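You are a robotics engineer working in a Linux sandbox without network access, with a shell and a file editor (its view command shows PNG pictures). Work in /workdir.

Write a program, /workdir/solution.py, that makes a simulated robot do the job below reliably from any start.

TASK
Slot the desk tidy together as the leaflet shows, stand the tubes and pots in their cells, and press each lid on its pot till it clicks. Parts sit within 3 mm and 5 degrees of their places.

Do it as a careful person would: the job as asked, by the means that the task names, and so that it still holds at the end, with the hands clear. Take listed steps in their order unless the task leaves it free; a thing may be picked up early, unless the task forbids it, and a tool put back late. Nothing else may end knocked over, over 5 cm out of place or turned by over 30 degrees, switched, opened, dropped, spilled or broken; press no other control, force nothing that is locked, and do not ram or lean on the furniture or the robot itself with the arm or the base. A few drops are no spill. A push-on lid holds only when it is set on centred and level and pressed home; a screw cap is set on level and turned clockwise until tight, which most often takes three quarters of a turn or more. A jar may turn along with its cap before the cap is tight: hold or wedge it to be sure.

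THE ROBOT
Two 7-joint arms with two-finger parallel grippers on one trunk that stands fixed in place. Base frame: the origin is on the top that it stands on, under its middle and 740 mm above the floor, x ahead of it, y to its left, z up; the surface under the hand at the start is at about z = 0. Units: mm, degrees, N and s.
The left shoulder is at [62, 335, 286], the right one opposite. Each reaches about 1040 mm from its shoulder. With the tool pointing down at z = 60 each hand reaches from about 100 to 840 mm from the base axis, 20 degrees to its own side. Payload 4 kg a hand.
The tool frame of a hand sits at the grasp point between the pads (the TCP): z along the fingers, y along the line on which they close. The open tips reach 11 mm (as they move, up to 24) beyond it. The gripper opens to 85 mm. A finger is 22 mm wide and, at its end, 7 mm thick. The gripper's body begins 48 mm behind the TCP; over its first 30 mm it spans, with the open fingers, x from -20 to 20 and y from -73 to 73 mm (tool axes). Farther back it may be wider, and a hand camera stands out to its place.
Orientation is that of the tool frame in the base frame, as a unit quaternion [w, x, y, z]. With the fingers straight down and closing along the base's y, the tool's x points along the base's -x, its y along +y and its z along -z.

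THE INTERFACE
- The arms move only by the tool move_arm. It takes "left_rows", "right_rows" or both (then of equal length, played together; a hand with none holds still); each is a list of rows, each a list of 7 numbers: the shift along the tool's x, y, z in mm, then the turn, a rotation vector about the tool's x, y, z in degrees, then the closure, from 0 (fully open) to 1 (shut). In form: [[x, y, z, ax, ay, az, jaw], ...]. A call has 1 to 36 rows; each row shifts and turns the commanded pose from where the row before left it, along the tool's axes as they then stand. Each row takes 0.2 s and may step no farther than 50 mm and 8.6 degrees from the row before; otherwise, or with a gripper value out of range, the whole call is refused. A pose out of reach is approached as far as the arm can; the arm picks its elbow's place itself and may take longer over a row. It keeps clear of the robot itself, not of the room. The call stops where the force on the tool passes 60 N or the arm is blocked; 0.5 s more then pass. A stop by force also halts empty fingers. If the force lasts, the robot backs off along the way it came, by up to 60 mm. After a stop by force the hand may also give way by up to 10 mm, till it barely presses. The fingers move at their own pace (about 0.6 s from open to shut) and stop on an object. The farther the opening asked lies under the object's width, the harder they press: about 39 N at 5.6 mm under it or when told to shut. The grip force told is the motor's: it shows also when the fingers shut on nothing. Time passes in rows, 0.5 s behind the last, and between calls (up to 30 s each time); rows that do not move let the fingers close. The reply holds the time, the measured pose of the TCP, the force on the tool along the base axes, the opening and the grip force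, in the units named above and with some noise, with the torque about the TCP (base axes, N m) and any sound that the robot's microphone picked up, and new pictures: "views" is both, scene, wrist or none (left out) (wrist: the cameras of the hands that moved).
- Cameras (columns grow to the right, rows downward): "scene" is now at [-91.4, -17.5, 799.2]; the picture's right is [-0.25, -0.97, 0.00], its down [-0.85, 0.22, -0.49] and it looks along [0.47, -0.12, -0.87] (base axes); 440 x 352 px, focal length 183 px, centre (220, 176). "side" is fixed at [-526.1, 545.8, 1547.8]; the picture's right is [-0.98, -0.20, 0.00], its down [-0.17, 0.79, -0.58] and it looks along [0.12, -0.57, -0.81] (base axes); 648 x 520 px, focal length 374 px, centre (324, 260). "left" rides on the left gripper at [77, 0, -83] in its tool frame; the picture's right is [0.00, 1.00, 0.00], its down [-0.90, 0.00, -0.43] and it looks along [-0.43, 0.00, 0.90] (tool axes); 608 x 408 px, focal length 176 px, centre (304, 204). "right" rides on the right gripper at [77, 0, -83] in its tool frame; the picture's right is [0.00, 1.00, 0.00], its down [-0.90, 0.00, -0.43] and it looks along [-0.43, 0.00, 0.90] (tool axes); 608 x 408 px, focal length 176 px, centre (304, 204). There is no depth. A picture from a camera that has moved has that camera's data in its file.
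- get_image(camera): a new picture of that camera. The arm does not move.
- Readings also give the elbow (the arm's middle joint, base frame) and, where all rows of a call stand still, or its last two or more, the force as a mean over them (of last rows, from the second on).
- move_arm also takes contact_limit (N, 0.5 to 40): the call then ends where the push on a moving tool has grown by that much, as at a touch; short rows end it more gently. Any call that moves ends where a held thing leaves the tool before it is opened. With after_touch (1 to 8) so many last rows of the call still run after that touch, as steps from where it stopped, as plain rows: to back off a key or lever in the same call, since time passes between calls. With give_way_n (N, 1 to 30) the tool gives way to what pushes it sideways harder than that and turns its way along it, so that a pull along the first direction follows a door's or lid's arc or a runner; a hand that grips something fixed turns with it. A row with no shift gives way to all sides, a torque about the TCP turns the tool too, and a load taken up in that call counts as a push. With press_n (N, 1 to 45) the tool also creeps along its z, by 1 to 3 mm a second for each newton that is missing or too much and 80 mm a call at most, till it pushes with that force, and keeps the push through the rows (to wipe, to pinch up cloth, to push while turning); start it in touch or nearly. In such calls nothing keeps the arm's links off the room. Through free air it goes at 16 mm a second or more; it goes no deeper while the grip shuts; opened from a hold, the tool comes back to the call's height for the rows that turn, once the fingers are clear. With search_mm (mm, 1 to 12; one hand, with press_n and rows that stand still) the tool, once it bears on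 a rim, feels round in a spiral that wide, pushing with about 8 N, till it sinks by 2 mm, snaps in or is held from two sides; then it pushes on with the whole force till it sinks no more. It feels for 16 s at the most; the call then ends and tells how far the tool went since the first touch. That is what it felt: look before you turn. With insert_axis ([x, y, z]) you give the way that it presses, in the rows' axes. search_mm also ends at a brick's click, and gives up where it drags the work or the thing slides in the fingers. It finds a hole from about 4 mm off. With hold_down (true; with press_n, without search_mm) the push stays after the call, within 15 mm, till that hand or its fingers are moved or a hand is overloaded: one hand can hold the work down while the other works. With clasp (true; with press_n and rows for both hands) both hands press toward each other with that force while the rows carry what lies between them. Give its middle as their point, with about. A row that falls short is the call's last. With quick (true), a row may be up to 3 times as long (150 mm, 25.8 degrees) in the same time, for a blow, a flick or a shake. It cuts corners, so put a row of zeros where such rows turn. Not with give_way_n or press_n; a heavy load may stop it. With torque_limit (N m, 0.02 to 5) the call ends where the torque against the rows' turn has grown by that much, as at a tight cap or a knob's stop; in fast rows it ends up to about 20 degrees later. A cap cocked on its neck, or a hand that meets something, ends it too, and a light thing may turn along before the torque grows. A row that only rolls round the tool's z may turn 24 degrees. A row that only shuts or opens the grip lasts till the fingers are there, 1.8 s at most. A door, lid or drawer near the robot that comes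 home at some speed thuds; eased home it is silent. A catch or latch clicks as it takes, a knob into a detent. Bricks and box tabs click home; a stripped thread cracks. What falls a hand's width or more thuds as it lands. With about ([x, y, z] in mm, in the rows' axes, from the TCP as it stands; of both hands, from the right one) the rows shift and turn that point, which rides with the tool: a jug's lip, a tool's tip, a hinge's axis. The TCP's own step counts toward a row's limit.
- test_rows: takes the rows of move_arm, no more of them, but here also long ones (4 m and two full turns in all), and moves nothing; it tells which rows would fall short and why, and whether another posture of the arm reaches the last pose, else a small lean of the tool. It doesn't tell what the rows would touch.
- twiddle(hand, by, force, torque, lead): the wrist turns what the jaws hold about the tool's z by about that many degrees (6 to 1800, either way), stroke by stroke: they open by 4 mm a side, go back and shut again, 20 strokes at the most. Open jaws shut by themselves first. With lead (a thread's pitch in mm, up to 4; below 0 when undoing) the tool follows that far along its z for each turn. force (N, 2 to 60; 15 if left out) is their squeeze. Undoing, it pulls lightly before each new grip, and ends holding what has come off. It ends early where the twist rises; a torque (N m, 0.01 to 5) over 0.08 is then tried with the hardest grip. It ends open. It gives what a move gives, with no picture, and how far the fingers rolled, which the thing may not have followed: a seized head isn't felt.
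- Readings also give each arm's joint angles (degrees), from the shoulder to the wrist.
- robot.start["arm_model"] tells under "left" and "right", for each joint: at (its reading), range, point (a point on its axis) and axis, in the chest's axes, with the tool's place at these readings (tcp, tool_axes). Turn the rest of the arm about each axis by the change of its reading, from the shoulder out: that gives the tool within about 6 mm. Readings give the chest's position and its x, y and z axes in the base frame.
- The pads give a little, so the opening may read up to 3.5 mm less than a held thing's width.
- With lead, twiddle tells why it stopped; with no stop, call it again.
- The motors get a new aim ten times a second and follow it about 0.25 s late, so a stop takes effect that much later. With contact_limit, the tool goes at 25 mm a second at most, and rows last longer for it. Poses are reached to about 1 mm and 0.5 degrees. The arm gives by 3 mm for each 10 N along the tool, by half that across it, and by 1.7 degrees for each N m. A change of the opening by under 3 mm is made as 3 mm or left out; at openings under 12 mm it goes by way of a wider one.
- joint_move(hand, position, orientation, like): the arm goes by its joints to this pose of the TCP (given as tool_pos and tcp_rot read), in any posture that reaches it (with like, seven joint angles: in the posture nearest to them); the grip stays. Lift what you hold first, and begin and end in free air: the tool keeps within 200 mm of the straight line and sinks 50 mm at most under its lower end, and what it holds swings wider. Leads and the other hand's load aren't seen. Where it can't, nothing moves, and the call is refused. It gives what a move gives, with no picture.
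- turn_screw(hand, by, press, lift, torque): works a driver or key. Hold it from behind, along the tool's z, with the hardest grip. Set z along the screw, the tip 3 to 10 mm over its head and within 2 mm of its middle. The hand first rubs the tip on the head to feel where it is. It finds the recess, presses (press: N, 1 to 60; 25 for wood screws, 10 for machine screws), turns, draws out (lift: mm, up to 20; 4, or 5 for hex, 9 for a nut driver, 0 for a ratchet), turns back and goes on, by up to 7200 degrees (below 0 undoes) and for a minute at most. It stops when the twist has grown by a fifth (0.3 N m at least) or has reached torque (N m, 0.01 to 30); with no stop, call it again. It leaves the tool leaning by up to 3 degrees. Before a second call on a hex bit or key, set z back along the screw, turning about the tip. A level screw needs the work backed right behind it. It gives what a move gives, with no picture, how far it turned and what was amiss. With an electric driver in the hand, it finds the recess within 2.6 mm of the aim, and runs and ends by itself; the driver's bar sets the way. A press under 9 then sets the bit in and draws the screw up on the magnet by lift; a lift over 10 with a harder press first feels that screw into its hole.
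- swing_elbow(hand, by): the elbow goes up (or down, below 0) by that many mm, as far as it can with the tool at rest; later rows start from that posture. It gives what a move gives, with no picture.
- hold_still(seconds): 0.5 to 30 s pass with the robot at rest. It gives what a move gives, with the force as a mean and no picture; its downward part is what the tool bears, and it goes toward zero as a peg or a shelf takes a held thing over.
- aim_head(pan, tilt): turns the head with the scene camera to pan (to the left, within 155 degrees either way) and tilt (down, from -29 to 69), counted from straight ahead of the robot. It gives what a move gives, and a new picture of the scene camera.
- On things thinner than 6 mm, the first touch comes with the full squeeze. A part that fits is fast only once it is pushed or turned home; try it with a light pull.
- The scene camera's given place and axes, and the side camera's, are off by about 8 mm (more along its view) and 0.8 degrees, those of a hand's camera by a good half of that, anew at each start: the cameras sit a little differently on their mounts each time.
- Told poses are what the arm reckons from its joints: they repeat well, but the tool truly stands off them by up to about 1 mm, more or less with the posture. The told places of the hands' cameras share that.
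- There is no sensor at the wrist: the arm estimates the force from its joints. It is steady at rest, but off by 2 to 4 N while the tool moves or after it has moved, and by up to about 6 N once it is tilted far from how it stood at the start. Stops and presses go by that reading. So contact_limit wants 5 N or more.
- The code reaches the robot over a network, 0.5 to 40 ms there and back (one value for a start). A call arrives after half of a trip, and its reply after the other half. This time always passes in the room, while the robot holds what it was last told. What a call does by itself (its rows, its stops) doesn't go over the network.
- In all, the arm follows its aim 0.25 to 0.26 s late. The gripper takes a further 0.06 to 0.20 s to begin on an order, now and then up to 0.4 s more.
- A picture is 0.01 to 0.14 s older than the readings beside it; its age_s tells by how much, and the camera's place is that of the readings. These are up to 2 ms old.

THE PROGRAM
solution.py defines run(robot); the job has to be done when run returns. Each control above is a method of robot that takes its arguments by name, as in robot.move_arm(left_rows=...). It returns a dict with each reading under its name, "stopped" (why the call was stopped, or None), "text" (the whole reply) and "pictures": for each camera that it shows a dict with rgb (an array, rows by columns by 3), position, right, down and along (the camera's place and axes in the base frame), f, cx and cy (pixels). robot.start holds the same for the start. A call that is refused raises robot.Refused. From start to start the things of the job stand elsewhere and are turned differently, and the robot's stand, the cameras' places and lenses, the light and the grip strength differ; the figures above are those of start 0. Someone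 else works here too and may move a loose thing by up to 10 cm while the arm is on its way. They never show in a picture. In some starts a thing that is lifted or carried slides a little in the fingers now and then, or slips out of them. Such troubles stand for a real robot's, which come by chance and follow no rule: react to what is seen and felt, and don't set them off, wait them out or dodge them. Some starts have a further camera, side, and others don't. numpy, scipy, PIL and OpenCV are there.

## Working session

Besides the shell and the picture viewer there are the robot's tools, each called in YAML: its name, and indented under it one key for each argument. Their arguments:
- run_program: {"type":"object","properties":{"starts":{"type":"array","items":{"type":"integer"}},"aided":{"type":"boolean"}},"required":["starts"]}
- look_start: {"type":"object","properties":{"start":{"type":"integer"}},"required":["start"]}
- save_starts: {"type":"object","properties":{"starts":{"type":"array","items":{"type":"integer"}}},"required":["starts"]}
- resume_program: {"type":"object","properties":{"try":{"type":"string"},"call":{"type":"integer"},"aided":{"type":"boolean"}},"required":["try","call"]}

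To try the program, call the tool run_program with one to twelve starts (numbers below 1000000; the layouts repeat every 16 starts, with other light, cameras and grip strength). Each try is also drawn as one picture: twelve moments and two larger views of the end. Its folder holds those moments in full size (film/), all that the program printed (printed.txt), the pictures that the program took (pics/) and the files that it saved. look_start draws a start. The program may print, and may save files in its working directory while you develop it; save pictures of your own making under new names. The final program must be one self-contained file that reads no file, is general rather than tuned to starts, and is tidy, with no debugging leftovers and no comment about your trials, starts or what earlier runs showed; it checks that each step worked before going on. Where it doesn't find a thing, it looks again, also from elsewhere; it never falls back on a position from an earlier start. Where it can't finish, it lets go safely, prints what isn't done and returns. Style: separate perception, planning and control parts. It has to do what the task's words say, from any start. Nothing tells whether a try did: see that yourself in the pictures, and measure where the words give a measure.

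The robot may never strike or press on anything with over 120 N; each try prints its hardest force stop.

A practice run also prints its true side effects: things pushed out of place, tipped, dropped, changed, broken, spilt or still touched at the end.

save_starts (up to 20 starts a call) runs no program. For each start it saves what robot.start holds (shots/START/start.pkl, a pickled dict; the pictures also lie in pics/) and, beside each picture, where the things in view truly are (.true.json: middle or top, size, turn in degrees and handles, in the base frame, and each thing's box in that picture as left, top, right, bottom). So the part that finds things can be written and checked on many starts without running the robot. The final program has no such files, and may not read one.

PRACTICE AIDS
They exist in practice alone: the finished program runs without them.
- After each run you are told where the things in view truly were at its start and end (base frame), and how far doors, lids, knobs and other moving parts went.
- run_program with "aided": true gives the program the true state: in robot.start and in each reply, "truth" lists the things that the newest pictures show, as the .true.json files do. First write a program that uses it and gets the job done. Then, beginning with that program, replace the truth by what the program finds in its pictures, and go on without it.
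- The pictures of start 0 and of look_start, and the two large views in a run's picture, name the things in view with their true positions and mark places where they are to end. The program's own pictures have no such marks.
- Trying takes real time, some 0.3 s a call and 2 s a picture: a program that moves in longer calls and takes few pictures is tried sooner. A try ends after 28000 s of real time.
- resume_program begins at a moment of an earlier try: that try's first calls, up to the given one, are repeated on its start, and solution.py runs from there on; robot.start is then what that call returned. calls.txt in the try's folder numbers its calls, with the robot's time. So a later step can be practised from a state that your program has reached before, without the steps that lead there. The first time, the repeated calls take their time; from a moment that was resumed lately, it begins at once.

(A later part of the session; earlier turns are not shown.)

```bash
cd /workdir; dev/lg.sh 013_start34 | cut -c1-200
```

```text
22 v1 elbow [31 15 -17 120 6 46 119] -> [31 15 -17 120 6 46 119] [-0.1 -0.3 0.4] 0.8
30 v3 elbow [49 19 15 109 -8 62 -9] -> [49 19 15 109 -8 62 -9] [0 0 -0.4] 0.8
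38 v5 elbow [71 20 32 105 -12 58 -103] -> [71 20 32 105 -12 58 -103] [-0.1 0.1 -0.3] 0.8
40 v6 elbow [94 16 27 120 4 52 -124] -> [94 16 27 120 4 52 -124] [1 0.3 -0.1] 0.8
42 v7 calibrated [0.5 -0.7 -2.5] [0.3 -0.3 0.2] s0.91 n2308 fl0 [276.5 -60 0.2] berr[-0.5 0] 0.1
46 v7 elbow [92 -50 57 97 43 110 -19] -> [57 -6 84 97 6 84 37] [-0.1 -0.1 0] 2.8
52 v7 elbow [13 5 -46 89 4 88 31] -> [13 5 -46 89 4 87 31] [1.3 1.7 -0.3] 0.8
56 v8 elbow [7 11 -26 82 5 88 -33] -> [7 11 -26 82 5 88 -33] [-0.4 -0.2 0.1] 0.8
64 v10 elbow [45 32 -28 94 17 58 -78] -> [52 30 -18 95 11 57 -73] [-0.3 0.3 0] 1.1
69 v11 elbow [47 36 -40 89 24 74 -1] -> [57 32 -22 89 14 71 8] [0.4 0.5 1.1] 1.3
72 v12 elbow [33 20 -20 113 6 38 15] -> [34 20 -20 113 6 38 15] [-0.1 -0.9 -0.2] 0.8
77 v13 elbow [37 38 -46 83 28 71 95] -> [55 31 -13 84 7 66 112] [0 1 -0.3] 1.8
82 v15 calibrated [3.6 -4.5 1.6] [0.2 -0.1 -0.3] s0.93 n2365 fl0 [276.6 -60.3 1.7] berr[-0.6 0.3] 0.3
82 v15 rack [355.1 213.7 0] -90.4 s0.72 n1001 fl231
82 v15 rack [471.2 0.4 0] -0.1 s0.69 n1666 fl543
82 v15 found purple tube 0.62 [364.6 -253.5] err[0.4 0.5 0] tilt0
82 v15 found teal tube 0.57 [460 -199.1] err[0 0.1 0] tilt0
82 v15 found blue tube 0.68 [490.9 -310.7] err[0.1 0.7 0] tilt0
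82 v15 found yellow pot 0.73 [246.7 -200.4] err[0.3 0.4 0] tilt0
82 v15 found orange pot 0.66 [360.6 -326.9] err[0.4 0.9 0] tilt0
82 v15 found red pot 0.52 [121.4 -16.9] err[0.6 -0.1 0] tilt0
82 v15 found yellow pot lid 0.76 [304.3 69.9] 
82 v15 found orange pot lid 0.81 [495.5 257.9] err[-0.5 1.1 0] tilt0
82 v15 found red pot lid 0.65 [86.1 116.6] err[-0.1 -0.6 0] tilt0
82 v15 PART sloping panel 1 right 23 [0 0 60.3] 0 0.0 0.0
93 v15 elbow [-5 -1 24 98 0 83 39] -> [-5 -1 24 98 0 83 39] [0 -0.3 0] 0.8
98 v15 elbow [72 58 28 41 -23 85 -54] -> [72 57 27 42 -22 84 -55] [-0.3 0.2 0.4] 1.3
100 v16 confirm s0.87 n148 fl53 own s0.82 n14 fl14 err[0 -0.3 0.5] tilt0
105 v17 confirm s0.87 n252 fl97 own s0.85 n29 fl29 err[-0.1 -0.2 0.5] tilt0
106 v17 grip [355.4 262.6 66] F[0.1 -0.5 0.2] op4.0 
112 v19 track s0.89 n324 fl0 moved [-0.5 1.3] berr[-0.1 -1] 0.1 held err[0.5 -0.1 0.2] tilt0
114 v20 track s0.88 n284 fl0 moved [-1.2 -0] berr[1.1 -1] 0.1 held err[0.7 0 -0.6] tilt4
117 v20 retry [191.4 -67.2 79.2] F[1.5 1 0.1] op4.0 TOUCH
120 v21 track s0.87 n279 fl0 moved [0 -0] berr[1.1 -1] 0.1 held err[0.6 0.1 0.2] tilt4
129 v22 seated [0.1 2.6 -0.7] 0.3 [191.4 -65.1 67] F[0.8 0.9 0.4] op4.0 held err[-0.4 -0.7 0.5] tilt0
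134 v23 track s0.86 n310 fl0 moved [-0.3 1.9] berr[0.5 -1.7] -0.4 
134 v23 inspect sloping panel 1 s0.76 n13 fl13 [0.5 0] TRUE[-0.3 0.3 1.5] tilt0
134 v23 PART sloping panel 2 right 10 [0 0 60.3] 0 0.0 0.0
137 v24 confirm s0.91 n134 fl40 own s0.82 n14 fl14 err[0 -0.1 0.5] tilt0
142 v25 confirm s0.91 n239 fl65 own s0.84 n26 fl26 err[0.2 -0.5 0.5] tilt0
143 v25 grip [355.8 229.4 66] F[0 -0.3 0.5] op4.0 
153 v26 elbow [101 14 56 118 -14 55 -122] -> [88 12 39 117 -9 54 -129] [0.1 0.2 0.4] 1.4
155 v27 track s0.82 n262 fl13 moved [-0.1 -1.8] berr[0.6 0.1] -0.3 held err[-0.1 0.1 -0.2] tilt0
157 v28 track s0.78 n190 fl1 moved [-0.5 0.4] berr[1.1 -0.3] -0.4 held err[-0.2 -0.2 0.1] tilt4
167 v29 seated [0.1 1.5 -0.7] 0.2 [246.1 -59.6 67] F[0.1 0.5 0.9] op4.0 held err[-0.1 -0.1 0.5] tilt0
172 v30 track s0.78 n245 fl24 moved [-0.2 0.2] berr[0.4 0.6] -0.6 
172 v30 inspect sloping panel 2 s0.76 n13 fl13 [-0.1 0] TRUE[-0.1 0.4 1.5] tilt0
172 v30 PART sloping panel 3 right 12 [0 0 60.3] 0 0.0 0.0
176 v31 confirm s0.88 n136 fl25 own s0.71 n12 fl12 err[-0.2 -0.3 0.5] tilt0
180 v32 confirm s0.83 n220 fl42 own s0.85 n29 fl29 err[0.1 0.1 0.5] tilt0
182 v32 grip [355.6 195.3 66.6] F[0.7 -0.6 0.8] op4.0 
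189 v34 track s0.90 n236 fl25 moved [0.5 1.1] berr[-0.2 -0.5] -0.7 held err[-0.2 -0.5 0.3] tilt0
191 v35 track s0.84 n162 fl5 moved [-0.4 -0.4] berr[0.2 -0.2] -0.7 held err[0.5 -0.3 -0.4] tilt4
200 v36 seated [-0.4 1.6 -0.7] 0.2 [300.8 -52.8 67.6] F[1.3 -0.5 0.3] op4.0 held err[0 -0.5 0.5] tilt0
206 v37 track s0.91 n242 fl39 moved [0 1.5] berr[0.3 -0.7] -0.0 
206 v37 inspect sloping panel 3 s0.88 n15 fl15 [0 0] TRUE[-0.8 0.2 1.5] tilt0
206 v37 PART sloping panel 4 right 8 [0 0 60.3] 0 0.0 0.0
209 v37 elbow [45 46 -29 69 22 70 106] -> [58 42 -1 70 1 68 120] [-0.2 0.5 0.8] 1.7
211 v38 confirm s0.93 n162 fl14 own s0.82 n14 fl14 err[0.1 0.1 0.5] tilt0
215 v39 confirm s0.77 n235 fl26 own s0.81 n26 fl26 err[0.3 -0.1 0.5] tilt0
217 v39 grip [355.5 161.5 67] F[0.9 -1.1 -0.5] op4.0 
226 v40 elbow [90 33 70 104 -34 68 -92] -> [57 20 18 103 -7 58 -120] [0.2 0 0.1] 2.5
230 v41 track s0.68 n150 fl32 moved [0.5 -0.9] berr[-0.2 0.2] 0.1 held err[0.2 0.3 0.1] tilt0
232 v42 track s0.81 n146 fl30 moved [-0.4 -0.3] berr[0.2 0.5] 0.0 held err[0.2 -0.2 0.5] tilt4
242 v43 seated [-0.1 -1.8 -0.7] 0.2 [357.3 -50.1 68] F[1.2 -0.4 0.6] op4.0 held err[0.5 -0.5 0.5] tilt0
246 v44 track s0.67 n152 fl45 moved [0.1 -0.9] berr[0 0.4] -0.7 
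246 v44 inspect sloping panel 4 s0.71 n12 fl12 [0.1 0] TRUE[0.3 -0.3 1.5] tilt0
246 v44 PART tall slotted panel right 9 [0 0 66.3] 0 0.0 0.0
248 v44 elbow [47 40 20 76 -15 66 -116] -> [47 40 20 76 -15 66 -116] [-0.2 0 -0.3] 0.8
250 v45 confirm s0.97 n204 fl66 own s1.00 n24 fl24 err[-0.2 -0.1 -0] tilt0
253 v46 confirm s0.88 n282 fl116 own s1.00 n44 fl44 err[0 0 -0] tilt0
255 v46 grip [503.7 0.3 71.7] F[1.2 -0.4 1.1] op4.0 
262 v48 track s0.88 n198 fl37 moved [0.1 1] berr[-0.1 -0.5] -0.7 held err[0.1 -0.2 0.3] tilt0
264 v49 track s0.91 n178 fl34 moved [0.1 0.1] berr[-0.2 -0.6] -0.7 held err[0.3 -0.6 0.6] tilt0
271 v50 seated [0.7 0.5 30.2] 0.3 [268.6 -1.1 112.6] F[0.4 -1.4 -1.3] op4.0 held err[0.1 0.1 0.1] tilt0
275 v51 track s0.93 n182 fl39 moved [0.1 -0] berr[-0.3 -0.6] -0.7 held err[-0.2 -0.8 -0.7] tilt1
284 v52 seated [0 0.9 -1.7] 0.2 [268.4 -1 80.7] F[0.5 -1.1 1] op4.0 held err[-0.2 -0.3 0] tilt0
289 v53 track s0.91 n222 fl62 moved [0.2 0] berr[-0.4 -0.6] -0.6 
289 v53 inspect tall slotted panel s0.96 n23 fl23 [0 0.5] TRUE[0 1.2 0] tilt0
289 v53 PART medium slotted panel right 10 [0 0 52.3] 0 0.0 0.0
292 v53 elbow [51 37 21 82 -14 63 -118] -> [51 37 21 82 -14 63 -118] [-0.4 0.2 -0.1] 0.8
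294 v54 confirm s0.98 n191 fl44 own s1.00 n24 fl24 err[0.1 0.2 -0] tilt0
300 v55 confirm s0.92 n281 fl63 own s0.91 n40 fl40 err[-0.4 0.1 -0] tilt0
301 v55 grip [469.9 -0.3 57.9] F[0.9 0.5 -1.1] op4.0 
308 v57 track s0.88 n163 fl61 moved [0.1 -0.2] berr[-0.6 -0.5] -0.6 held err[0 -0.1 0.5] tilt0
310 v58 track s0.89 n142 fl41 moved [-0.5 -0.2] berr[-0.1 -0.3] -0.6 held err[0.3 -0.1 -0.6] tilt0
315 v59 seated [0.4 0 -1.6] 0.2 [274.7 -57.8 67] F[-0.5 -0.9 -1.2] op4.0 held err[-0.3 -0.5 -0.1] tilt0
320 v60 track s0.90 n190 fl83 moved [0.3 -0.3] berr[-0.3 -0] -0.7 
320 v60 inspect medium slotted panel s0.92 n22 fl22 [0 0.4] TRUE[0 0 0] tilt0
320 v60 PART low slotted panel right 9 [0 0 38.3] 0 0.0 0.0
324 v60 elbow [54 34 21 88 -13 60 -120] -> [54 34 21 88 -13 60 -120] [-0.1 0 -0.2] 0.8
325 v61 confirm s0.97 n180 fl24 own s1.00 n24 fl24 err[0.2 0.4 0] tilt0
330 v62 confirm s0.97 n301 fl44 own s1.00 n44 fl44 err[-0.2 0 -0] tilt0
331 v62 grip [435.5 -1 43.5] F[0.4 0 1] op4.0 
337 v64 track s0.75 n156 fl90 moved [-0.2 -0.6] berr[-0.1 0.6] -0.7 held err[0.1 -0.5 0.3] tilt0
339 v65 track s0.71 n112 fl39 moved [-0.3 0.1] berr[0.1 0.5] -0.6 held err[-0.1 0 -0.1] tilt0
347 v66 seated [0.2 0.5 -1.7] 0.2 [280.4 -113.6 52.5] F[0 -0.6 0.4] op4.0 held err[-0.4 -0.5 0] tilt0
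352 v67 track s0.65 n158 fl116 moved [0.4 -0.2] berr[-0.3 0.6] -0.8 
352 v67 inspect low slotted panel s0.92 n22 fl22 [0 0.3] TRUE[0.1 -0.2 0] tilt0
352 v67 PART purple tube right 8 [0 0 90.1] 0 240.0 270.0
354 v67 elbow [-6 14 -23 122 7 46 38] -> [-6 14 -23 122 8 46 38] [0.3 0.2 0.9] 0.8
356 v68 confirm purple tube 0.75 [365 -252.6] err[0 -0.4 0] tilt0
360 v69 confirm purple tube 0.69 [364.7 -252.6] err[0.3 -0.4 0] tilt0
362 v69 grip [365.4 -252.6 90] F[1.1 -1.3 0.5] op43.2 
367 v70 elbow [21 22 -37 99 14 64 33] -> [28 20 -27 99 10 63 37] [0.1 0 -0.2] 1.2
369 v71 track s0.89 n161 fl85 moved [0.6 1.5] berr[-0.9 -0.9] -0.9 held err[0.2 -0.1 0] tilt0
370 v72 track s0.87 n144 fl75 moved [-0.4 0.1] berr[-0.5 -0.9] -0.8 held err[-0.2 0.2 -0.1] tilt0
380 v73 seated [-0.2 -6.8 -4.5] 3.1 [327 -22.9 104.8] F[0.7 -2.4 5] op43.2 SLIP[4.7 0 -2.7 0 -3.1 0] held err[-4.8 0 3.1] tilt0
385 v74 track s0.85 n170 fl92 moved [0.2 0.3] berr[-0.6 -1.3] -0.9 
385 v74 inspect purple tube s0.98 n94 fl0 [0.1 0.8] TRUE[-0.2 2.2 0] tilt0
385 v74 PART teal tube right 6 [0 0 102.1] 0 170.0 200.0
389 v75 confirm teal tube 0.42 [459.8 -198.5] err[0.2 -0.5 0] tilt0
393 v76 confirm teal tube 0.30 [459.9 -198.5] err[0.1 -0.5 0] tilt0
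394 v76 grip [459.4 -198.4 102.3] F[1.1 -1.6 -0.9] op42.8 
401 v78 track s0.85 n197 fl74 moved [0.1 -0.8] berr[-0.7 -0.5] -0.7 held err[-0.1 -0.2 0.5] tilt0
403 v79 track s0.83 n139 fl64 moved [-0.4 0.1] berr[-0.3 -0.6] -0.8 held err[0.6 0.1 -0.3] tilt0
409 v80 seated [-0.4 -0.6 -2.1] 0.3 [270.3 -30.1 116.9] F[-0.3 0.4 0.3] op42.8 held err[-0.1 0 0.4] tilt0
413 v81 track s0.83 n151 fl75 moved [0 0.2] berr[-0.3 -0.8] -0.7 
413 v81 inspect teal tube s1.00 n96 fl0 [0.1 -0.4] TRUE[-0.5 0.2 0] tilt0
413 v81 PART blue tube right 4 [0 0 114.1] 0 130.0 180.0
417 v82 confirm blue tube 0.71 [490.7 -309.9] err[0.3 -0.1 0] tilt0
421 v83 confirm blue tube 0.75 [490.5 -310] err[0.5 0 0] tilt0
423 v83 grip [490.4 -309.8 114.4] F[1.3 0.2 -0.6] op43.2 
428 v84 elbow [48 8 -16 109 2 64 -59] -> [48 8 -16 109 2 64 -59] [0.5 -0.3 -0.2] 0.8
430 v85 track s0.83 n197 fl94 moved [-0.2 -0.3] berr[-0.1 -0.4] -0.7 SLIP[4 -0.4 -2.3 -0.3 -2 0] held err[-3.6 0.5 2.7] tilt0
432 v86 track s0.85 n188 fl91 moved [-0.1 0.2] berr[0 -0.7] -0.7 held err[-0.2 -0.3 -0.5] tilt2
438 v87 seated [0.2 -0.5 -2.1] 0.1 [215.7 -35.4 129] F[0.7 -1.1 1.3] op43.2 held err[-0.1 0.6 0.4] tilt0
442 v88 track s0.82 n182 fl91 moved [-0.1 -0.4] berr[0.1 -0.3] -0.8 
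442 v88 inspect blue tube s0.98 n94 fl0 [0.8 -0.2] TRUE[0.1 -1 0] tilt0
442 v88 PART yellow pot left 17 [0 0 72.6] 0 80.0 90.0
446 v88 elbow [5 0 38 97 0 83 43] -> [5 0 38 97 0 83 42] [0.1 0.7 0.2] 0.8
452 v88 elbow [57 44 -26 72 19 68 16] -> [60 43 -20 73 14 67 20] [-0.1 0.2 0.3] 1.0
454 v89 confirm yellow pot 0.71 [246.9 -199.5] err[0.1 -0.5 0] tilt0
458 v90 confirm yellow pot 0.45 [246.8 -198.4] err[0.2 -1.6 0] tilt0
459 v90 grip [247.1 -200 72.6] F[-0.6 0.4 1.1] op43.2 
463 v91 elbow [46 31 -15 84 8 67 21] -> [47 31 -15 84 8 67 21] [0 -0.5 -0.1] 0.9
464 v92 track s0.89 n178 fl71 moved [0.1 0.1] berr[0 -0.4] -0.3 held err[-1.5 0.3 -0] tilt0
466 v93 track s0.84 n168 fl72 moved [-0.1 -0.4] berr[0 -0] -0.4 held err[-1.5 0.2 0.2] tilt1
475 v94 seated [-0.6 2.9 -3.5] 2.0 [332 -82.4 87.2] F[-1.1 0.7 1.5] op43.2 SLIP[2.3 -0.1 -1.3 0 -2.3 -0] held err[-3.1 -0.1 1.9] tilt0
480 v95 track s0.88 n200 fl95 moved [0.1 0.3] berr[-0.1 -0.3] -0.4 
480 v95 inspect yellow pot s1.00 n96 fl0 [-0.5 -1.9] TRUE[-0.3 -1 0] tilt0
480 v95 PART orange pot right 25 [0 0 72.6] 0 230.0 310.0
484 v95 elbow [-5 -1 24 98 0 84 39] -> [-5 -2 24 98 0 83 39] [-0.2 -0.1 0.1] 0.8
487 v95 elbow [18 11 21 125 -5 45 56] -> [18 11 21 125 -5 45 56] [0.3 0.4 0.6] 0.8
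488 v96 confirm orange pot 0.91 [361.1 -325.7] err[-0.1 -0.3 0] tilt0
494 v97 confirm orange pot 0.69 [360.8 -326] err[0.2 0 0] tilt0
496 v97 grip [361.4 -326 73] F[0.8 0.1 0.2] op43.2 
502 v99 track s0.74 n140 fl67 moved [0.1 0.3] berr[-0.2 -0.6] -0.7 held err[-0.2 0.1 0.2] tilt1
504 v100 track s0.69 n87 fl47 moved [-0.2 -0.3] berr[0 -0.3] -0.7 held err[-0.6 0.6 0.7] tilt1
509 v101 seated [1.7 2.4 -1.3] 1.4 [277.6 -84.6 87.5] F[1.4 -0.6 4.5] op43.2 SLIP[-0.8 0.9 0.9 1.4 0.4 -0] held err[1 -0.8 -0.4] tilt0
514 v102 track s0.77 n144 fl66 moved [0.4 0.1] berr[-0.5 -0.4] -0.8 
514 v102 inspect orange pot s1.00 n96 fl0 [0.2 1.4] TRUE[1.6 0.8 0] tilt0
514 v102 PART red pot right 30 [0 0 72.6] 0 320.0 230.0
517 v102 elbow [66 14 -16 121 5 46 56] -> [65 14 -16 121 5 46 56] [0.5 0 0.1] 0.7
518 v103 confirm red pot 0.78 [121.4 -17.1] err[0.6 0.1 0] tilt0
522 v104 confirm red pot 0.70 [121.7 -17.1] err[0.3 0.1 0] tilt0
523 v104 grip [122.1 -16.4 72.8] F[0.5 0.6 -0.6] op43.2 
529 v106 track s0.78 n145 fl69 moved [-0.4 0.2] berr[-0.1 -0.6] -0.7 held err[0.9 0.4 0.2] tilt1
531 v107 track s0.63 n80 fl39 moved [-0.4 -0.4] berr[0.3 -0.2] -0.7 held err[0 0 0.8] tilt1
537 v108 seated [-2.6 -3.8 -4.6] 2.6 [221.2 -91.3 87.1] F[-0.3 -1.6 0.4] op43.2 SLIP[3.1 0 -2.2 0 -2.4 -0] held err[-2.6 0.2 3] tilt0
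542 v109 track s0.74 n132 fl60 moved [0.5 0.3] berr[-0.2 -0.6] -0.8 
542 v109 inspect red pot s0.97 n93 fl0 [-0.1 0.5] TRUE[-0.7 -0.2 0] tilt0
542 v109 PART yellow pot lid right 10 [0 0 38.2] 0 260.0 240.0
544 v110 confirm yellow pot lid 0.90 [304.8 72.9] 
550 v111 confirm yellow pot lid 0.51 [302.9 71.7] 
552 v111 grip [304.7 72.4 37.9] F[0.1 0.1 -0.6] op14.8 
556 v113 track s0.74 n111 fl48 moved [0 -0.3] berr[-0.2 -0.3] -0.7 held 
558 v114 track s0.81 n99 fl41 moved [0 -0.4] berr[-0.1 0.1] -0.7 held 
561 v114 touch [333.3 -80.8 110.2] F[0.7 -0.7 0.4] op14.8 TOUCH (([0.6, 0.5, -0.4]), 0.1004845177405378)
564 v114 ! None ['heard: snap'] [333.9 -80.5 105.5] [42 25 0 118 0 36 24]
564 v114 press [333.9 -80.5 105.5] F[-2.7 -1.5 23.4] op14.8 (([1.4, 0.9, -5.1]), 0.3446309862668842)
567 v114 ! fell short [] [333.4 -81 119.5] [42 24 0 117 0 39 24]
569 v115 track s0.79 n124 fl59 moved [0.3 0.5] berr[-0.5 -0.4] -0.8 
569 v115 inspect yellow pot lid s0.95 n56 fl0 [2.7 -1] None
569 v115 PART orange pot lid left 14 [0 0 38.2] 0 130.0 70.0
572 v115 elbow [2 0 35 97 0 83 43] -> [3 0 35 97 0 83 42] [0.4 0.4 0] 0.7
576 v116 confirm orange pot lid 0.85 [496.2 258.7] err[-1.2 0.3 0] tilt0
579 v117 confirm orange pot lid 0.58 [494.3 260.1] err[0.7 -1.1 0] tilt0
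581 v117 grip [496.1 258.9 38] F[-0.7 1.1 1] op14.8 
587 v119 track s0.76 n153 fl68 moved [-0.2 -0.3] berr[-0.3 -0.1] -0.3 held err[-0.8 0.1 0.5] tilt1
589 v120 track s0.88 n155 fl62 moved [-0.3 -0.3] berr[0.1 0.2] -0.4 SLIP[-1.7 -1.1 0 0 0 -0] held err[0.2 1.5 0] tilt1
592 v120 touch [276.5 -85.5 110.3] F[0.1 1 5.7] op14.8 (([1 , -0.9, -0.4]), 0.1956969707091248)
594 v120 ! None ['heard: snap'] [277.2 -86.1 108.2] [54 35 -12 98 10 47 34]
594 v120 press [277.2 -86.1 108.2] F[-2.4 5.9 27.8] op14.8 (([1.8, -1.8, -2.5]), 0.5209232848135524)
597 v120 ! fell short [] [275.7 -85 118.9] [54 34 -13 98 9 49 34]
599 v121 track s0.77 n163 fl79 moved [0.2 0.4] berr[-0.1 -0.1] -0.4 
599 v121 inspect orange pot lid s0.66 n40 fl0 [0.5 -0.9] TRUE[0.7 1.8 0] tilt0
599 v121 PART red pot lid right 14 [0 0 38.2] 0 310.0 270.0
603 v121 elbow [2 -2 30 98 1 84 38] -> [2 -2 30 98 1 83 38] [-0.2 -0.5 0] 0.8
608 v121 elbow [66 31 -30 98 18 56 27] -> [73 29 -20 98 11 55 33] [0.4 -0.1 0.2] 1.1
610 v122 confirm red pot lid 0.82 [86.6 116.3] err[-0.6 -0.3 0] tilt0
615 v123 confirm red pot lid 0.51 [86.5 116.5] err[-0.5 -0.5 0] tilt0
616 v123 grip [86.7 115.7 38.6] F[0.2 0.7 0.8] op14.4 
622 v125 track s0.65 n97 fl49 moved [-0.1 0.3] berr[0 -0.5] -0.7 held err[0 0.8 -0] tilt0
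624 v126 track s0.76 n76 fl33 moved [0.1 -0.2] berr[-0.2 -0.2] -0.7 held err[-0.1 -0.2 -0.3] tilt0
630 v126 touch [220.8 -91.4 111.1] F[0 -0.4 0.4] op14.4 TOUCH (([-0.4, 0.2, -0.2]), 0.03438307574319789)
633 v126 ! None ['heard: snap'] [221 -91.4 109.7] [48 18 -9 131 5 31 34]
633 v126 press [221 -91.4 109.7] F[-5.8 -3.7 28.2] op14.8 (([-0.1, 0.2, -1.6]), 0.19076949520939146)
636 v126 ! fell short [] [221.2 -91.9 124.4] [48 15 -10 130 4 35 35]
637 v127 track s0.69 n107 fl57 moved [0.2 0.3] berr[-0.3 -0.6] -0.6 
637 v127 inspect red pot lid s0.80 n32 fl0 [-0.4 1] TRUE[0.3 -0.3 0] tilt0
639 v127 elbow [37 12 -16 111 4 58 88] -> [37 12 -16 111 4 58 88] [-0.1 0.1 0.4] 0.8
647 v130 inspect sloping panel 1 s0.41 n9 fl9 [0.3 0] TRUE[0.6 -0.7 1.5] tilt0
647 v130 inspect sloping panel 2 s0.53 n17 fl17 [0 0] TRUE[-0.2 -0.5 1.5] tilt0
647 v130 inspect sloping panel 3 s0.71 n27 fl27 [0 0] TRUE[0.2 0.5 1.5] tilt0
647 v130 inspect sloping panel 4 s0.71 n24 fl24 [-0.2 -0] TRUE[0.4 0.6 1.5] tilt0
647 v130 inspect tall slotted panel s0.93 n53 fl53 [0 -0.3] TRUE[-0.1 0.2 0] tilt1
647 v130 inspect medium slotted panel s0.58 n32 fl32 [0 0.1] TRUE[1 -0.1 0] tilt0
647 v130 inspect low slotted panel s0.71 n32 fl32 [0 -0.2] TRUE[1.1 -0.3 0] tilt0
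647 v130 inspect purple tube s0.95 n275 fl0 [-0.2 1] TRUE[-0.2 2.2 0] tilt0
647 v130 inspect teal tube s0.87 n250 fl0 [-0.6 -0.4] TRUE[-0.5 0.2 0] tilt0
647 v130 inspect blue tube s0.87 n251 fl0 [0.4 -0.5] TRUE[0.1 -1 0] tilt0
647 v130 inspect yellow pot s0.95 n20 fl0 [0.1 -2.4] TRUE[0.7 -1.1 0] tilt0
647 v130 inspect orange pot s1.00 n27 fl0 [0.9 1.1] TRUE[0.7 1.8 0] tilt0
647 v130 inspect red pot s0.00 n0 fl0 [-0.1 0.5] TRUE[0.3 -0.3 0] tilt0
647 v130 inspect yellow pot lid s0.64 n104 fl0 [2.6 -0.4] None
647 v130 inspect orange pot lid s0.73 n119 fl0 [3.2 1.9] TRUE[0.7 1.8 0] tilt0
647 v130 inspect red pot lid s0.74 n125 fl0 [2.4 0.9] TRUE[0.3 -0.3 0] tilt0
647 v130 END
```

```bash
cd /workdir; dev/lg.sh 013_start33 | cut -c1-230 | tail -32; echo; dev/lg.sh 013_start39 | cut -c1-230| tail -22
```

```text
331 v71 inspect purple tube s1.00 n96 fl0 [-0.6 1.6] TRUE[-0.8 2.2 0] tilt0
331 v71 PART teal tube left 11 [0 0 102.1] 0 100.0 200.0
334 v71 elbow [15 -1 48 97 0 83 42] -> [15 -1 48 98 0 83 43] [0 0 -1.2] 0.8
339 v71 elbow [69 44 -22 71 16 68 -11] -> [74 42 -12 72 8 67 -6] [0.2 0.4 0.7] 1.2
341 v72 confirm teal tube 0.21 [159.5 -226.7] err[-0.5 -0.3 0] tilt0
346 v72 elbow [18 -2 46 98 1 83 38] -> [18 -2 46 98 1 83 38] [0 -0.5 0] 0.8
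358 v75 searched teal tube 0.44 [158.5 -226.7] err[0.5 -0.3 0] tilt0
358 v75 PART teal tube left 11 [0 0 102.1] 0 100.0 200.0
362 v75 elbow [72 -25 75 97 24 90 12] -> [52 -4 81 97 5 83 38] [0.6 1 0.1] 1.8
368 v76 confirm teal tube 0.18 [159.5 -226.6] err[-0.5 -0.4 0] tilt0
373 v76 elbow [17 -2 46 98 1 83 39] -> [17 -2 46 98 1 83 39] [-0.2 -0.1 0] 0.8
378 v76 elbow [88 -15 25 122 6 71 71] -> [88 -15 25 122 6 71 71] [0.3 -0.1 0.1] 0.8
382 v77 elbow [68 -13 17 121 4 71 -6] -> [68 -13 17 121 4 71 -6] [0 0.1 -0.1] 0.9
387 v79 searched teal tube 0.46 [158.6 -226.8] err[0.4 -0.2 0] tilt0
387 v79 PART teal tube left 11 [0 0 102.1] 0 100.0 200.0
390 v79 elbow [74 -28 73 97 27 91 8] -> [56 -7 81 98 8 84 34] [-0.3 0.6 0.6] 1.8
397 v80 confirm teal tube 0.22 [159.6 -226.7] err[-0.6 -0.3 0] tilt0
402 v81 confirm teal tube 0.19 [159.6 -226.3] err[-0.6 -0.7 0] tilt0
402 v81 missed [159.6 -226 101.7] F[0.9 0.1 0.1] op58.3 None
404 v81 PART teal tube left 5 [0 0 102.1] 0 100.0 200.0
406 v82 confirm teal tube 0.21 [159.4 -226.6] err[-0.4 -0.4 0] tilt0
411 v82 elbow [18 -2 45 98 1 84 38] -> [18 -2 45 98 1 84 38] [0 0 -0.1] 0.8
416 v82 elbow [89 -15 26 122 7 72 70] -> [89 -15 26 122 7 72 70] [0.5 -0.3 0.3] 0.8
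420 v83 elbow [69 -13 18 122 4 71 -7] -> [69 -13 18 122 4 71 -7] [-0.1 0.2 0.1] 0.8
425 v85 searched teal tube 0.45 [158.5 -226.9] err[0.5 -0.1 0] tilt0
425 v85 PART teal tube left 11 [0 0 102.1] 0 100.0 200.0
429 v85 elbow [75 -30 73 97 28 92 6] -> [61 -10 84 97 10 84 30] [0.3 0.8 0.7] 1.7
436 v86 confirm teal tube 0.20 [159.4 -226.6] err[-0.4 -0.4 0] tilt0
442 v86 elbow [18 -2 46 98 2 83 38] -> [18 -2 46 98 2 83 38] [-0.2 0 0.1] 0.8
447 v86 elbow [92 -15 28 122 8 71 69] -> [57 -12 1 121 1 71 81] [0.2 -0.2 0] 2.1
457 v89 searched teal tube 0.45 [158.6 -226.6] err[0.4 -0.4 0] tilt0
457 v89 END

301 v64 elbow [68 31 -27 96 16 57 9] -> [75 29 -16 96 10 56 15] [0.5 0 0.9] 1.1
303 v65 confirm purple tube 0.79 [89.2 -126.7] err[-0.2 0.7 0] tilt0
309 v66 confirm purple tube 0.76 [89.1 -126.7] err[-0.1 0.7 0] tilt0
311 v66 grip [89.1 -126.7 89.6] F[0.5 -0.3 2.2] op42.6 
317 v68 track s0.80 n140 fl88 moved [0 0.5] berr[-1.3 -1.5] -0.1 held err[0.4 -0.3 0.2] tilt0
319 v69 track s0.63 n108 fl40 moved [-0.3 1.6] berr[-1 -3.1] 0.1 SLIP[-2 0.1 1.2 0 1.1 -0] held err[2.3 0.3 -1] tilt0
328 v70 seated [0.1 -7.5 -0.9] 3.0 [360.1 -42.4 104.5] F[0.1 -0.4 1.3] op42.6 SLIP[3.6 0.1 -1.2 -0.2 -2 -0] held err[-3.1 -0.6 2.4] tilt1
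333 v71 track s0.61 n122 fl63 moved [-0.1 -0.7] berr[-0.9 -2.3] -0.6 
333 v71 inspect purple tube s1.00 n96 fl0 [-0.6 -2.1] TRUE[0.6 1 0] tilt0
333 v71 PART teal tube right 10 [0 0 102.1] 0 220.0 0.0
336 v71 elbow [14 -2 42 98 2 84 38] -> [14 -2 42 98 2 83 38] [0.1 -0.5 0.1] 0.8
340 v71 elbow [141 -38 118 104 38 62 4] -> [168 -26 165 103 8 53 33] [0.1 -0.1 0.3] 2.3
343 v72 confirm teal tube 0.44 [487 -310.3] err[0 0.3 0] tilt0
346 v73 confirm teal tube 0.35 [486.9 -310.3] err[0.1 0.3 0] tilt0
347 v73 grip [487.2 -310.1 102.1] F[-0.7 -0.5 1.1] op42.9 
352 v74 ! fell short ['right hand out of reach, approached as far as the arm can: row 12 (row 12: joint 1 at its end (1 is at the shoulder); short by 9.0 mm and 1.0 degrees)'] [380.1 -29.7 243.5] [175 -48 92 94 48 86 -6]
352 v74 elbow [175 -48 92 94 48 86 -6] -> [175 -47 94 94 47 84 -5] [0 -0.4 -0.1] 0.9
354 v74 ! fell short ['right hand out of reach, approached as far as the arm can: row 2 (row 2: joint 1 at its end (1 is at the shoulder); short by 23.0 mm and 3.0 degrees)'] [380.1 -29.1 244.7] [176 -47 94 94 47 84 -5]
354 v74 elbow [176 -47 94 94 47 84 -5] -> [175 -46 95 94 46 84 -4] [0 -0.2 -0.1] 0.8
356 v74 ! fell short ['right hand out of reach, approached as far as the arm can: row 1 (row 1: joint 1 at its end (1 is at the shoulder); short by 23.0 mm and 3.0 degrees)'] [380.9 -28.2 245.5] [175 -45 95 94 46 83 -4]
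356 v74 elbow [175 -45 95 94 46 83 -4] -> [175 -45 95 94 46 83 -4] [0 0 -0.1] 0.8
356 v74 END
```

```bash
cd /workdir && wc -l dev/src/*.py dev/rec.py && cat dev/build.sh dev/lg.sh && cat dev/src/00_head.py dev/src/05_robot.py dev/src/10_kit.py
```

```text
  138 dev/src/00_head.py
   29 dev/src/05_robot.py
  119 dev/src/10_kit.py
  239 dev/src/20_view.py
   53 dev/src/22_search.py
   86 dev/src/25_base.py
   98 dev/src/26_parts.py
   78 dev/src/28_held.py
  199 dev/src/35_plan.py
  137 dev/src/40_arm.py
  331 dev/src/50_job.py
   71 dev/rec.py
 1578 total
#!/bin/bash
cd /workdir; cat dev/src/*.py "$@" > solution.py; python3 -c "import ast;ast.parse(open('solution.py').read())" && wc -l solution.py
sed -E 's/array//g; s/ +/ /g; s/\[ /[/g; s/ \]/]/g; s/\. / /g; s/\.\]/]/g; s/-0 /0 /g' /workdir/runs/$1/log.txt
"""Assembles the desk tidy: panels into the base, tubes and pots into their cells, lids on the pots.

Units are mm, degrees and N.  A hand's heading is the compass direction in which its camera looks
when the fingers point down.  The base's own axes are u (across the grooves) and v (along them,
away from the red edge).
"""
import itertools
import math
from dataclasses import dataclass, field, replace
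from functools import lru_cache

import cv2
import numpy as np
from scipy.ndimage import gaussian_filter1d
from scipy.optimize import least_squares
from scipy.spatial import ConvexHull
from scipy.spatial.transform import Rotation

# ======================================================================================
# Geometry
# ======================================================================================

DOWN = np.diag([-1.0, 1.0, -1.0])
UP = np.array([0.0, 0.0, 1.0])


def wrap(angle):
    return (angle + 180.0) % 360.0 - 180.0


def turn(vector):
    return Rotation.from_rotvec(vector, degrees=True).as_matrix()


def turn_vector(matrix):
    return Rotation.from_matrix(matrix).as_rotvec(degrees=True)


def about_z(angle):
    c, s = math.cos(math.radians(angle)), math.sin(math.radians(angle))
    return np.array([[c, -s, 0.0], [s, c, 0.0], [0.0, 0.0, 1.0]])


def bearing(vector):
    return math.degrees(math.atan2(vector[1], vector[0]))


def unit(vectors):
    return vectors / np.maximum(np.linalg.norm(vectors, axis=-1, keepdims=True), 1e-9)


@dataclass
class Pose:
    """A rigid frame: its origin and its axes (columns)."""
    pos: np.ndarray
    rot: np.ndarray

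    def __post_init__(self):
        self.pos = np.array(self.pos, float)

    def __matmul__(self, other):
        return Pose(self.apply(other.pos), self.rot @ other.rot)

    def apply(self, points):
        return np.asarray(points, float) @ self.rot.T + self.pos

    def local(self, points):
        return (np.asarray(points, float) - self.pos) @ self.rot

    def inverse(self):
        return Pose(-self.pos @ self.rot, self.rot.T)

    def shifted(self, by):
        return Pose(self.pos + by, self.rot)

    def at_height(self, z):
        return Pose([self.pos[0], self.pos[1], z], self.rot)

    def nudged(self, six):
        """The frame after a shift and a turn in its own axes."""
        return self @ Pose(six[:3], turn(six[3:]))

    @property
    def yaw(self):
        return bearing(self.rot[:, 0])

    @property
    def heading(self):
        return bearing(self.rot[:, 1]) - 90.0


def level(x, y, z, yaw=0.0):
    return Pose([x, y, z], about_z(yaw))


def spun(pose, angle):
    return pose @ level(0.0, 0.0, 0.0, angle)


def pointing_down(pos, heading, lean=0.0):
    """A tool pose with the fingers down, leaning toward the heading by so many degrees."""
    return Pose(pos, about_z(heading) @ turn([0.0, -lean, 0.0]) @ DOWN)


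class Solid:
    """The convex hull of some points."""

    def __init__(self, points):
        planes = np.unique(ConvexHull(points).equations.round(4), axis=0)
        self.normals, self.offsets = planes[:, :3], planes[:, 3]

    def hides(self, eye, points, margin=0.0):
        """Which of the points the solid, grown by the margin, hides from the eye."""
        outside = self.normals @ eye + self.offsets - margin
        closing = (eye - points) @ self.normals.T
        crossing = outside / np.where(np.abs(closing) < 1e-9, 1e-9, closing)
        enter = np.where(closing > -1e-9, crossing, 0.0).max(-1)
        return enter < np.minimum(np.where(closing > -1e-9, 1.0, crossing).min(-1), 1.0)


def circle(radius, z, count=24):
    angle = np.arange(count) * 2 * np.pi / count
    return np.stack([radius * np.cos(angle), radius * np.sin(angle), np.full(count, float(z))], -1)


def cylinder(radius, low, high, count=32):
    return np.r_[circle(radius, low, count), circle(radius, high, count)]


def block(half, top):
    return np.array(list(itertools.product((-half[0], half[0]), (-half[1], half[1]), (0.0, top))))


def apart(first, second):
    """How far two poses are apart as seen from above."""
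    return float(np.linalg.norm(first.pos[:2] - second.pos[:2]))


# ======================================================================================
# The hand, in the tool's frame
# ======================================================================================

FULL_OPENING = 85.0
CAMERA_MOUNT = Pose([77.0, 0.0, -82.6], np.array([[0.0, 1.0, 0.0], [-0.9026, 0.0, -0.4305],
                                                  [-0.4305, 0.0, 0.9026]]).T)
CAMERA_AND_WRIST = np.array([[[30, -25, -125], [97, 25, -72]], [[-48, -48, -360], [48, 48, -200]]], float)


def tip_reach(opening):
    """How far the finger tips stand beyond the TCP."""
    return float(np.interp(opening, [0, 20, 45, 55, 70, 85], [24.3, 24.2, 22.0, 20.2, 16.5, 11.0]))


@lru_cache(maxsize=64)
def gripper_boxes(opening):
    """The gripper as boxes, each given by two opposite corners."""
    tip, gap = tip_reach(opening), opening / 2
    boxes = [[[-20, -42, -100], [20, 42, -48]], [[-38, -38, -200], [38, 38, -90]], [[-56, -18, -125], [-30, 18, -77]]]
    spans = [(11, gap, gap + 7.5, tip - 7, tip), (11, gap, gap + 12.5, tip - 42, tip - 7),
             (14, gap, gap + 33, tip - 54, tip - 42)]
    inner, outer = np.linspace(gap, 5, 5), np.linspace(gap + 33, 63 + 0.12 * opening, 5)
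    z = np.linspace(tip - 54, -90, 5)
    spans += [(19.5, inner[i], outer[i], z[i], z[i - 1]) for i in range(1, 5)]
    boxes += [[[-x, side * y0, z0], [x, side * y1, z1]] for x, y0, y1, z0, z1 in spans for side in (-1, 1)]
    return np.array(boxes, float)


# ======================================================================================
# The kit, as the leaflet shows it
# ======================================================================================

PITCH = 56.0
BOARD = 4.0
FLUTE = 7.6
BASE_HALF = (100.0, 75.5)
BASE_TOP = 15.0
FRONT_STRIPE = 72.0
GROOVE_FLOOR = 6.0
GROOVE_HALF = (3.3, 68.5)
GROOVES = (-1.5 * PITCH, -0.5 * PITCH, 0.5 * PITCH, 1.5 * PITCH)
RACK_PITCH = 34.0
RACK_TOP = 14.0
CUP_RADIUS = 22.0
CUP_BORE = 18.5
LID_DISC = 11.0
KNOB_RADIUS = 7.0
PLUG = 6.0
COLOURS = {"purple": (278.0, 40.0), "teal": (187.0, 15.0), "blue": (218.0, 17.0),
           "yellow": (51.0, 14.0), "orange": (24.0, 10.0), "red": (1.0, 12.0)}


@dataclass(eq=False)
class Part:
    """A part's frame lies in the middle of its underside; `home` is that frame in the base's."""
    name: str
    home: Pose
    height: float


@dataclass(eq=False)
class Panel(Part):
    """Its x is across the board, its y along it and uphill; `height` is that of its middle."""
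    half_length: float
    slope: float
    width = BOARD

    def top(self, y):
        return self.height + self.slope * y

    def corners(self):
        return np.array([[x, y, z] for x in (-BOARD / 2, BOARD / 2) for y in (-self.half_length, self.half_length)
                         for z in (0.0, self.top(y))])

    def outline(self):
        return np.array([[x, y, self.top(y)] for x in (-BOARD / 2, BOARD / 2)
                         for y in np.linspace(-self.half_length, self.half_length, round(self.half_length / 2.5))])


@dataclass(eq=False)
class Cup(Part):
    """A tube or a pot; its colour is a hue and how far the light may shift that."""
    colour: tuple
    width = 2 * CUP_RADIUS

    def corners(self):
        return np.r_[circle(CUP_RADIUS, 0.0, 12), circle(CUP_RADIUS, self.height, 12)]

    def outline(self):
        return circle(CUP_RADIUS, self.height, 32)


@dataclass(eq=False)
class Lid(Part):
    colour: tuple
    pot: Cup
    width = 2 * KNOB_RADIUS

    def corners(self):
        return np.r_[circle(CUP_RADIUS, PLUG, 12), circle(CUP_RADIUS, LID_DISC, 12), circle(KNOB_RADIUS, self.height, 6)]

    def outline(self):
        return np.r_[circle(CUP_RADIUS, LID_DISC), circle(KNOB_RADIUS, self.height, 8)]


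SLOPING = [Panel(f"sloping panel {number}", level(u, 0.0, GROOVE_FLOOR), 56.0, 68.0, 0.25)
           for number, u in enumerate(GROOVES, 1)]
SLOTTED = [Panel(f"{name} slotted panel", level(0.0, row * PITCH, BASE_TOP, 90.0), height, 96.0, 0.0)
           for name, row, height in (("tall", 1, 62.0), ("medium", 0, 48.0), ("low", -1, 34.0))]
TUBES = [Cup(f"{name} tube", level(column * PITCH, PITCH / 2, BASE_TOP), height, COLOURS[name])
         for name, column, height in (("purple", 1, 88.0), ("teal", 0, 100.0), ("blue", -1, 112.0))]
POTS = [Cup(f"{name} pot", level(column * PITCH, -PITCH / 2, BASE_TOP), 62.0, COLOURS[name])
        for name, column in (("yellow", 1), ("orange", 0), ("red", -1))]
LIDS = [Lid(f"{pot.name} lid", pot.home.shifted((pot.height - PLUG) * UP), 26.0, pot.colour, pot) for pot in POTS]
PARTS = SLOPING + SLOTTED + TUBES + POTS + LIDS


@dataclass(eq=False)
class Rack:
    """A tray with a row of panels along its x."""
    name: str
    half: tuple
    panels: list

    def seat(self, panel):
        return level(RACK_PITCH * (self.panels.index(panel) - (len(self.panels) - 1) / 2), 0.0, GROOVE_FLOOR)


RACKS = [Rack("rack of sloping panels", (63.3, 76.6), SLOPING), Rack("rack of slotted panels", (46.0, 104.6), SLOTTED[::-1])]


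@dataclass
class Scene:
    """What is known of the table: loose parts have a pose on it, fitted ones a pose in the base's frame."""
    base: Pose = None
    racks: dict = field(default_factory=dict)
    loose: dict = field(default_factory=dict)
    fitted: dict = field(default_factory=dict)

    def poses(self, but=()):
        poses = {**self.loose, **{part: self.base @ pose for part, pose in self.fitted.items()}}
        return {part: pose for part, pose in poses.items() if part not in but}

    def solids(self, but=()):
        return [Solid(pose.apply(part.corners())) for part, pose in self.poses(but).items()]
```

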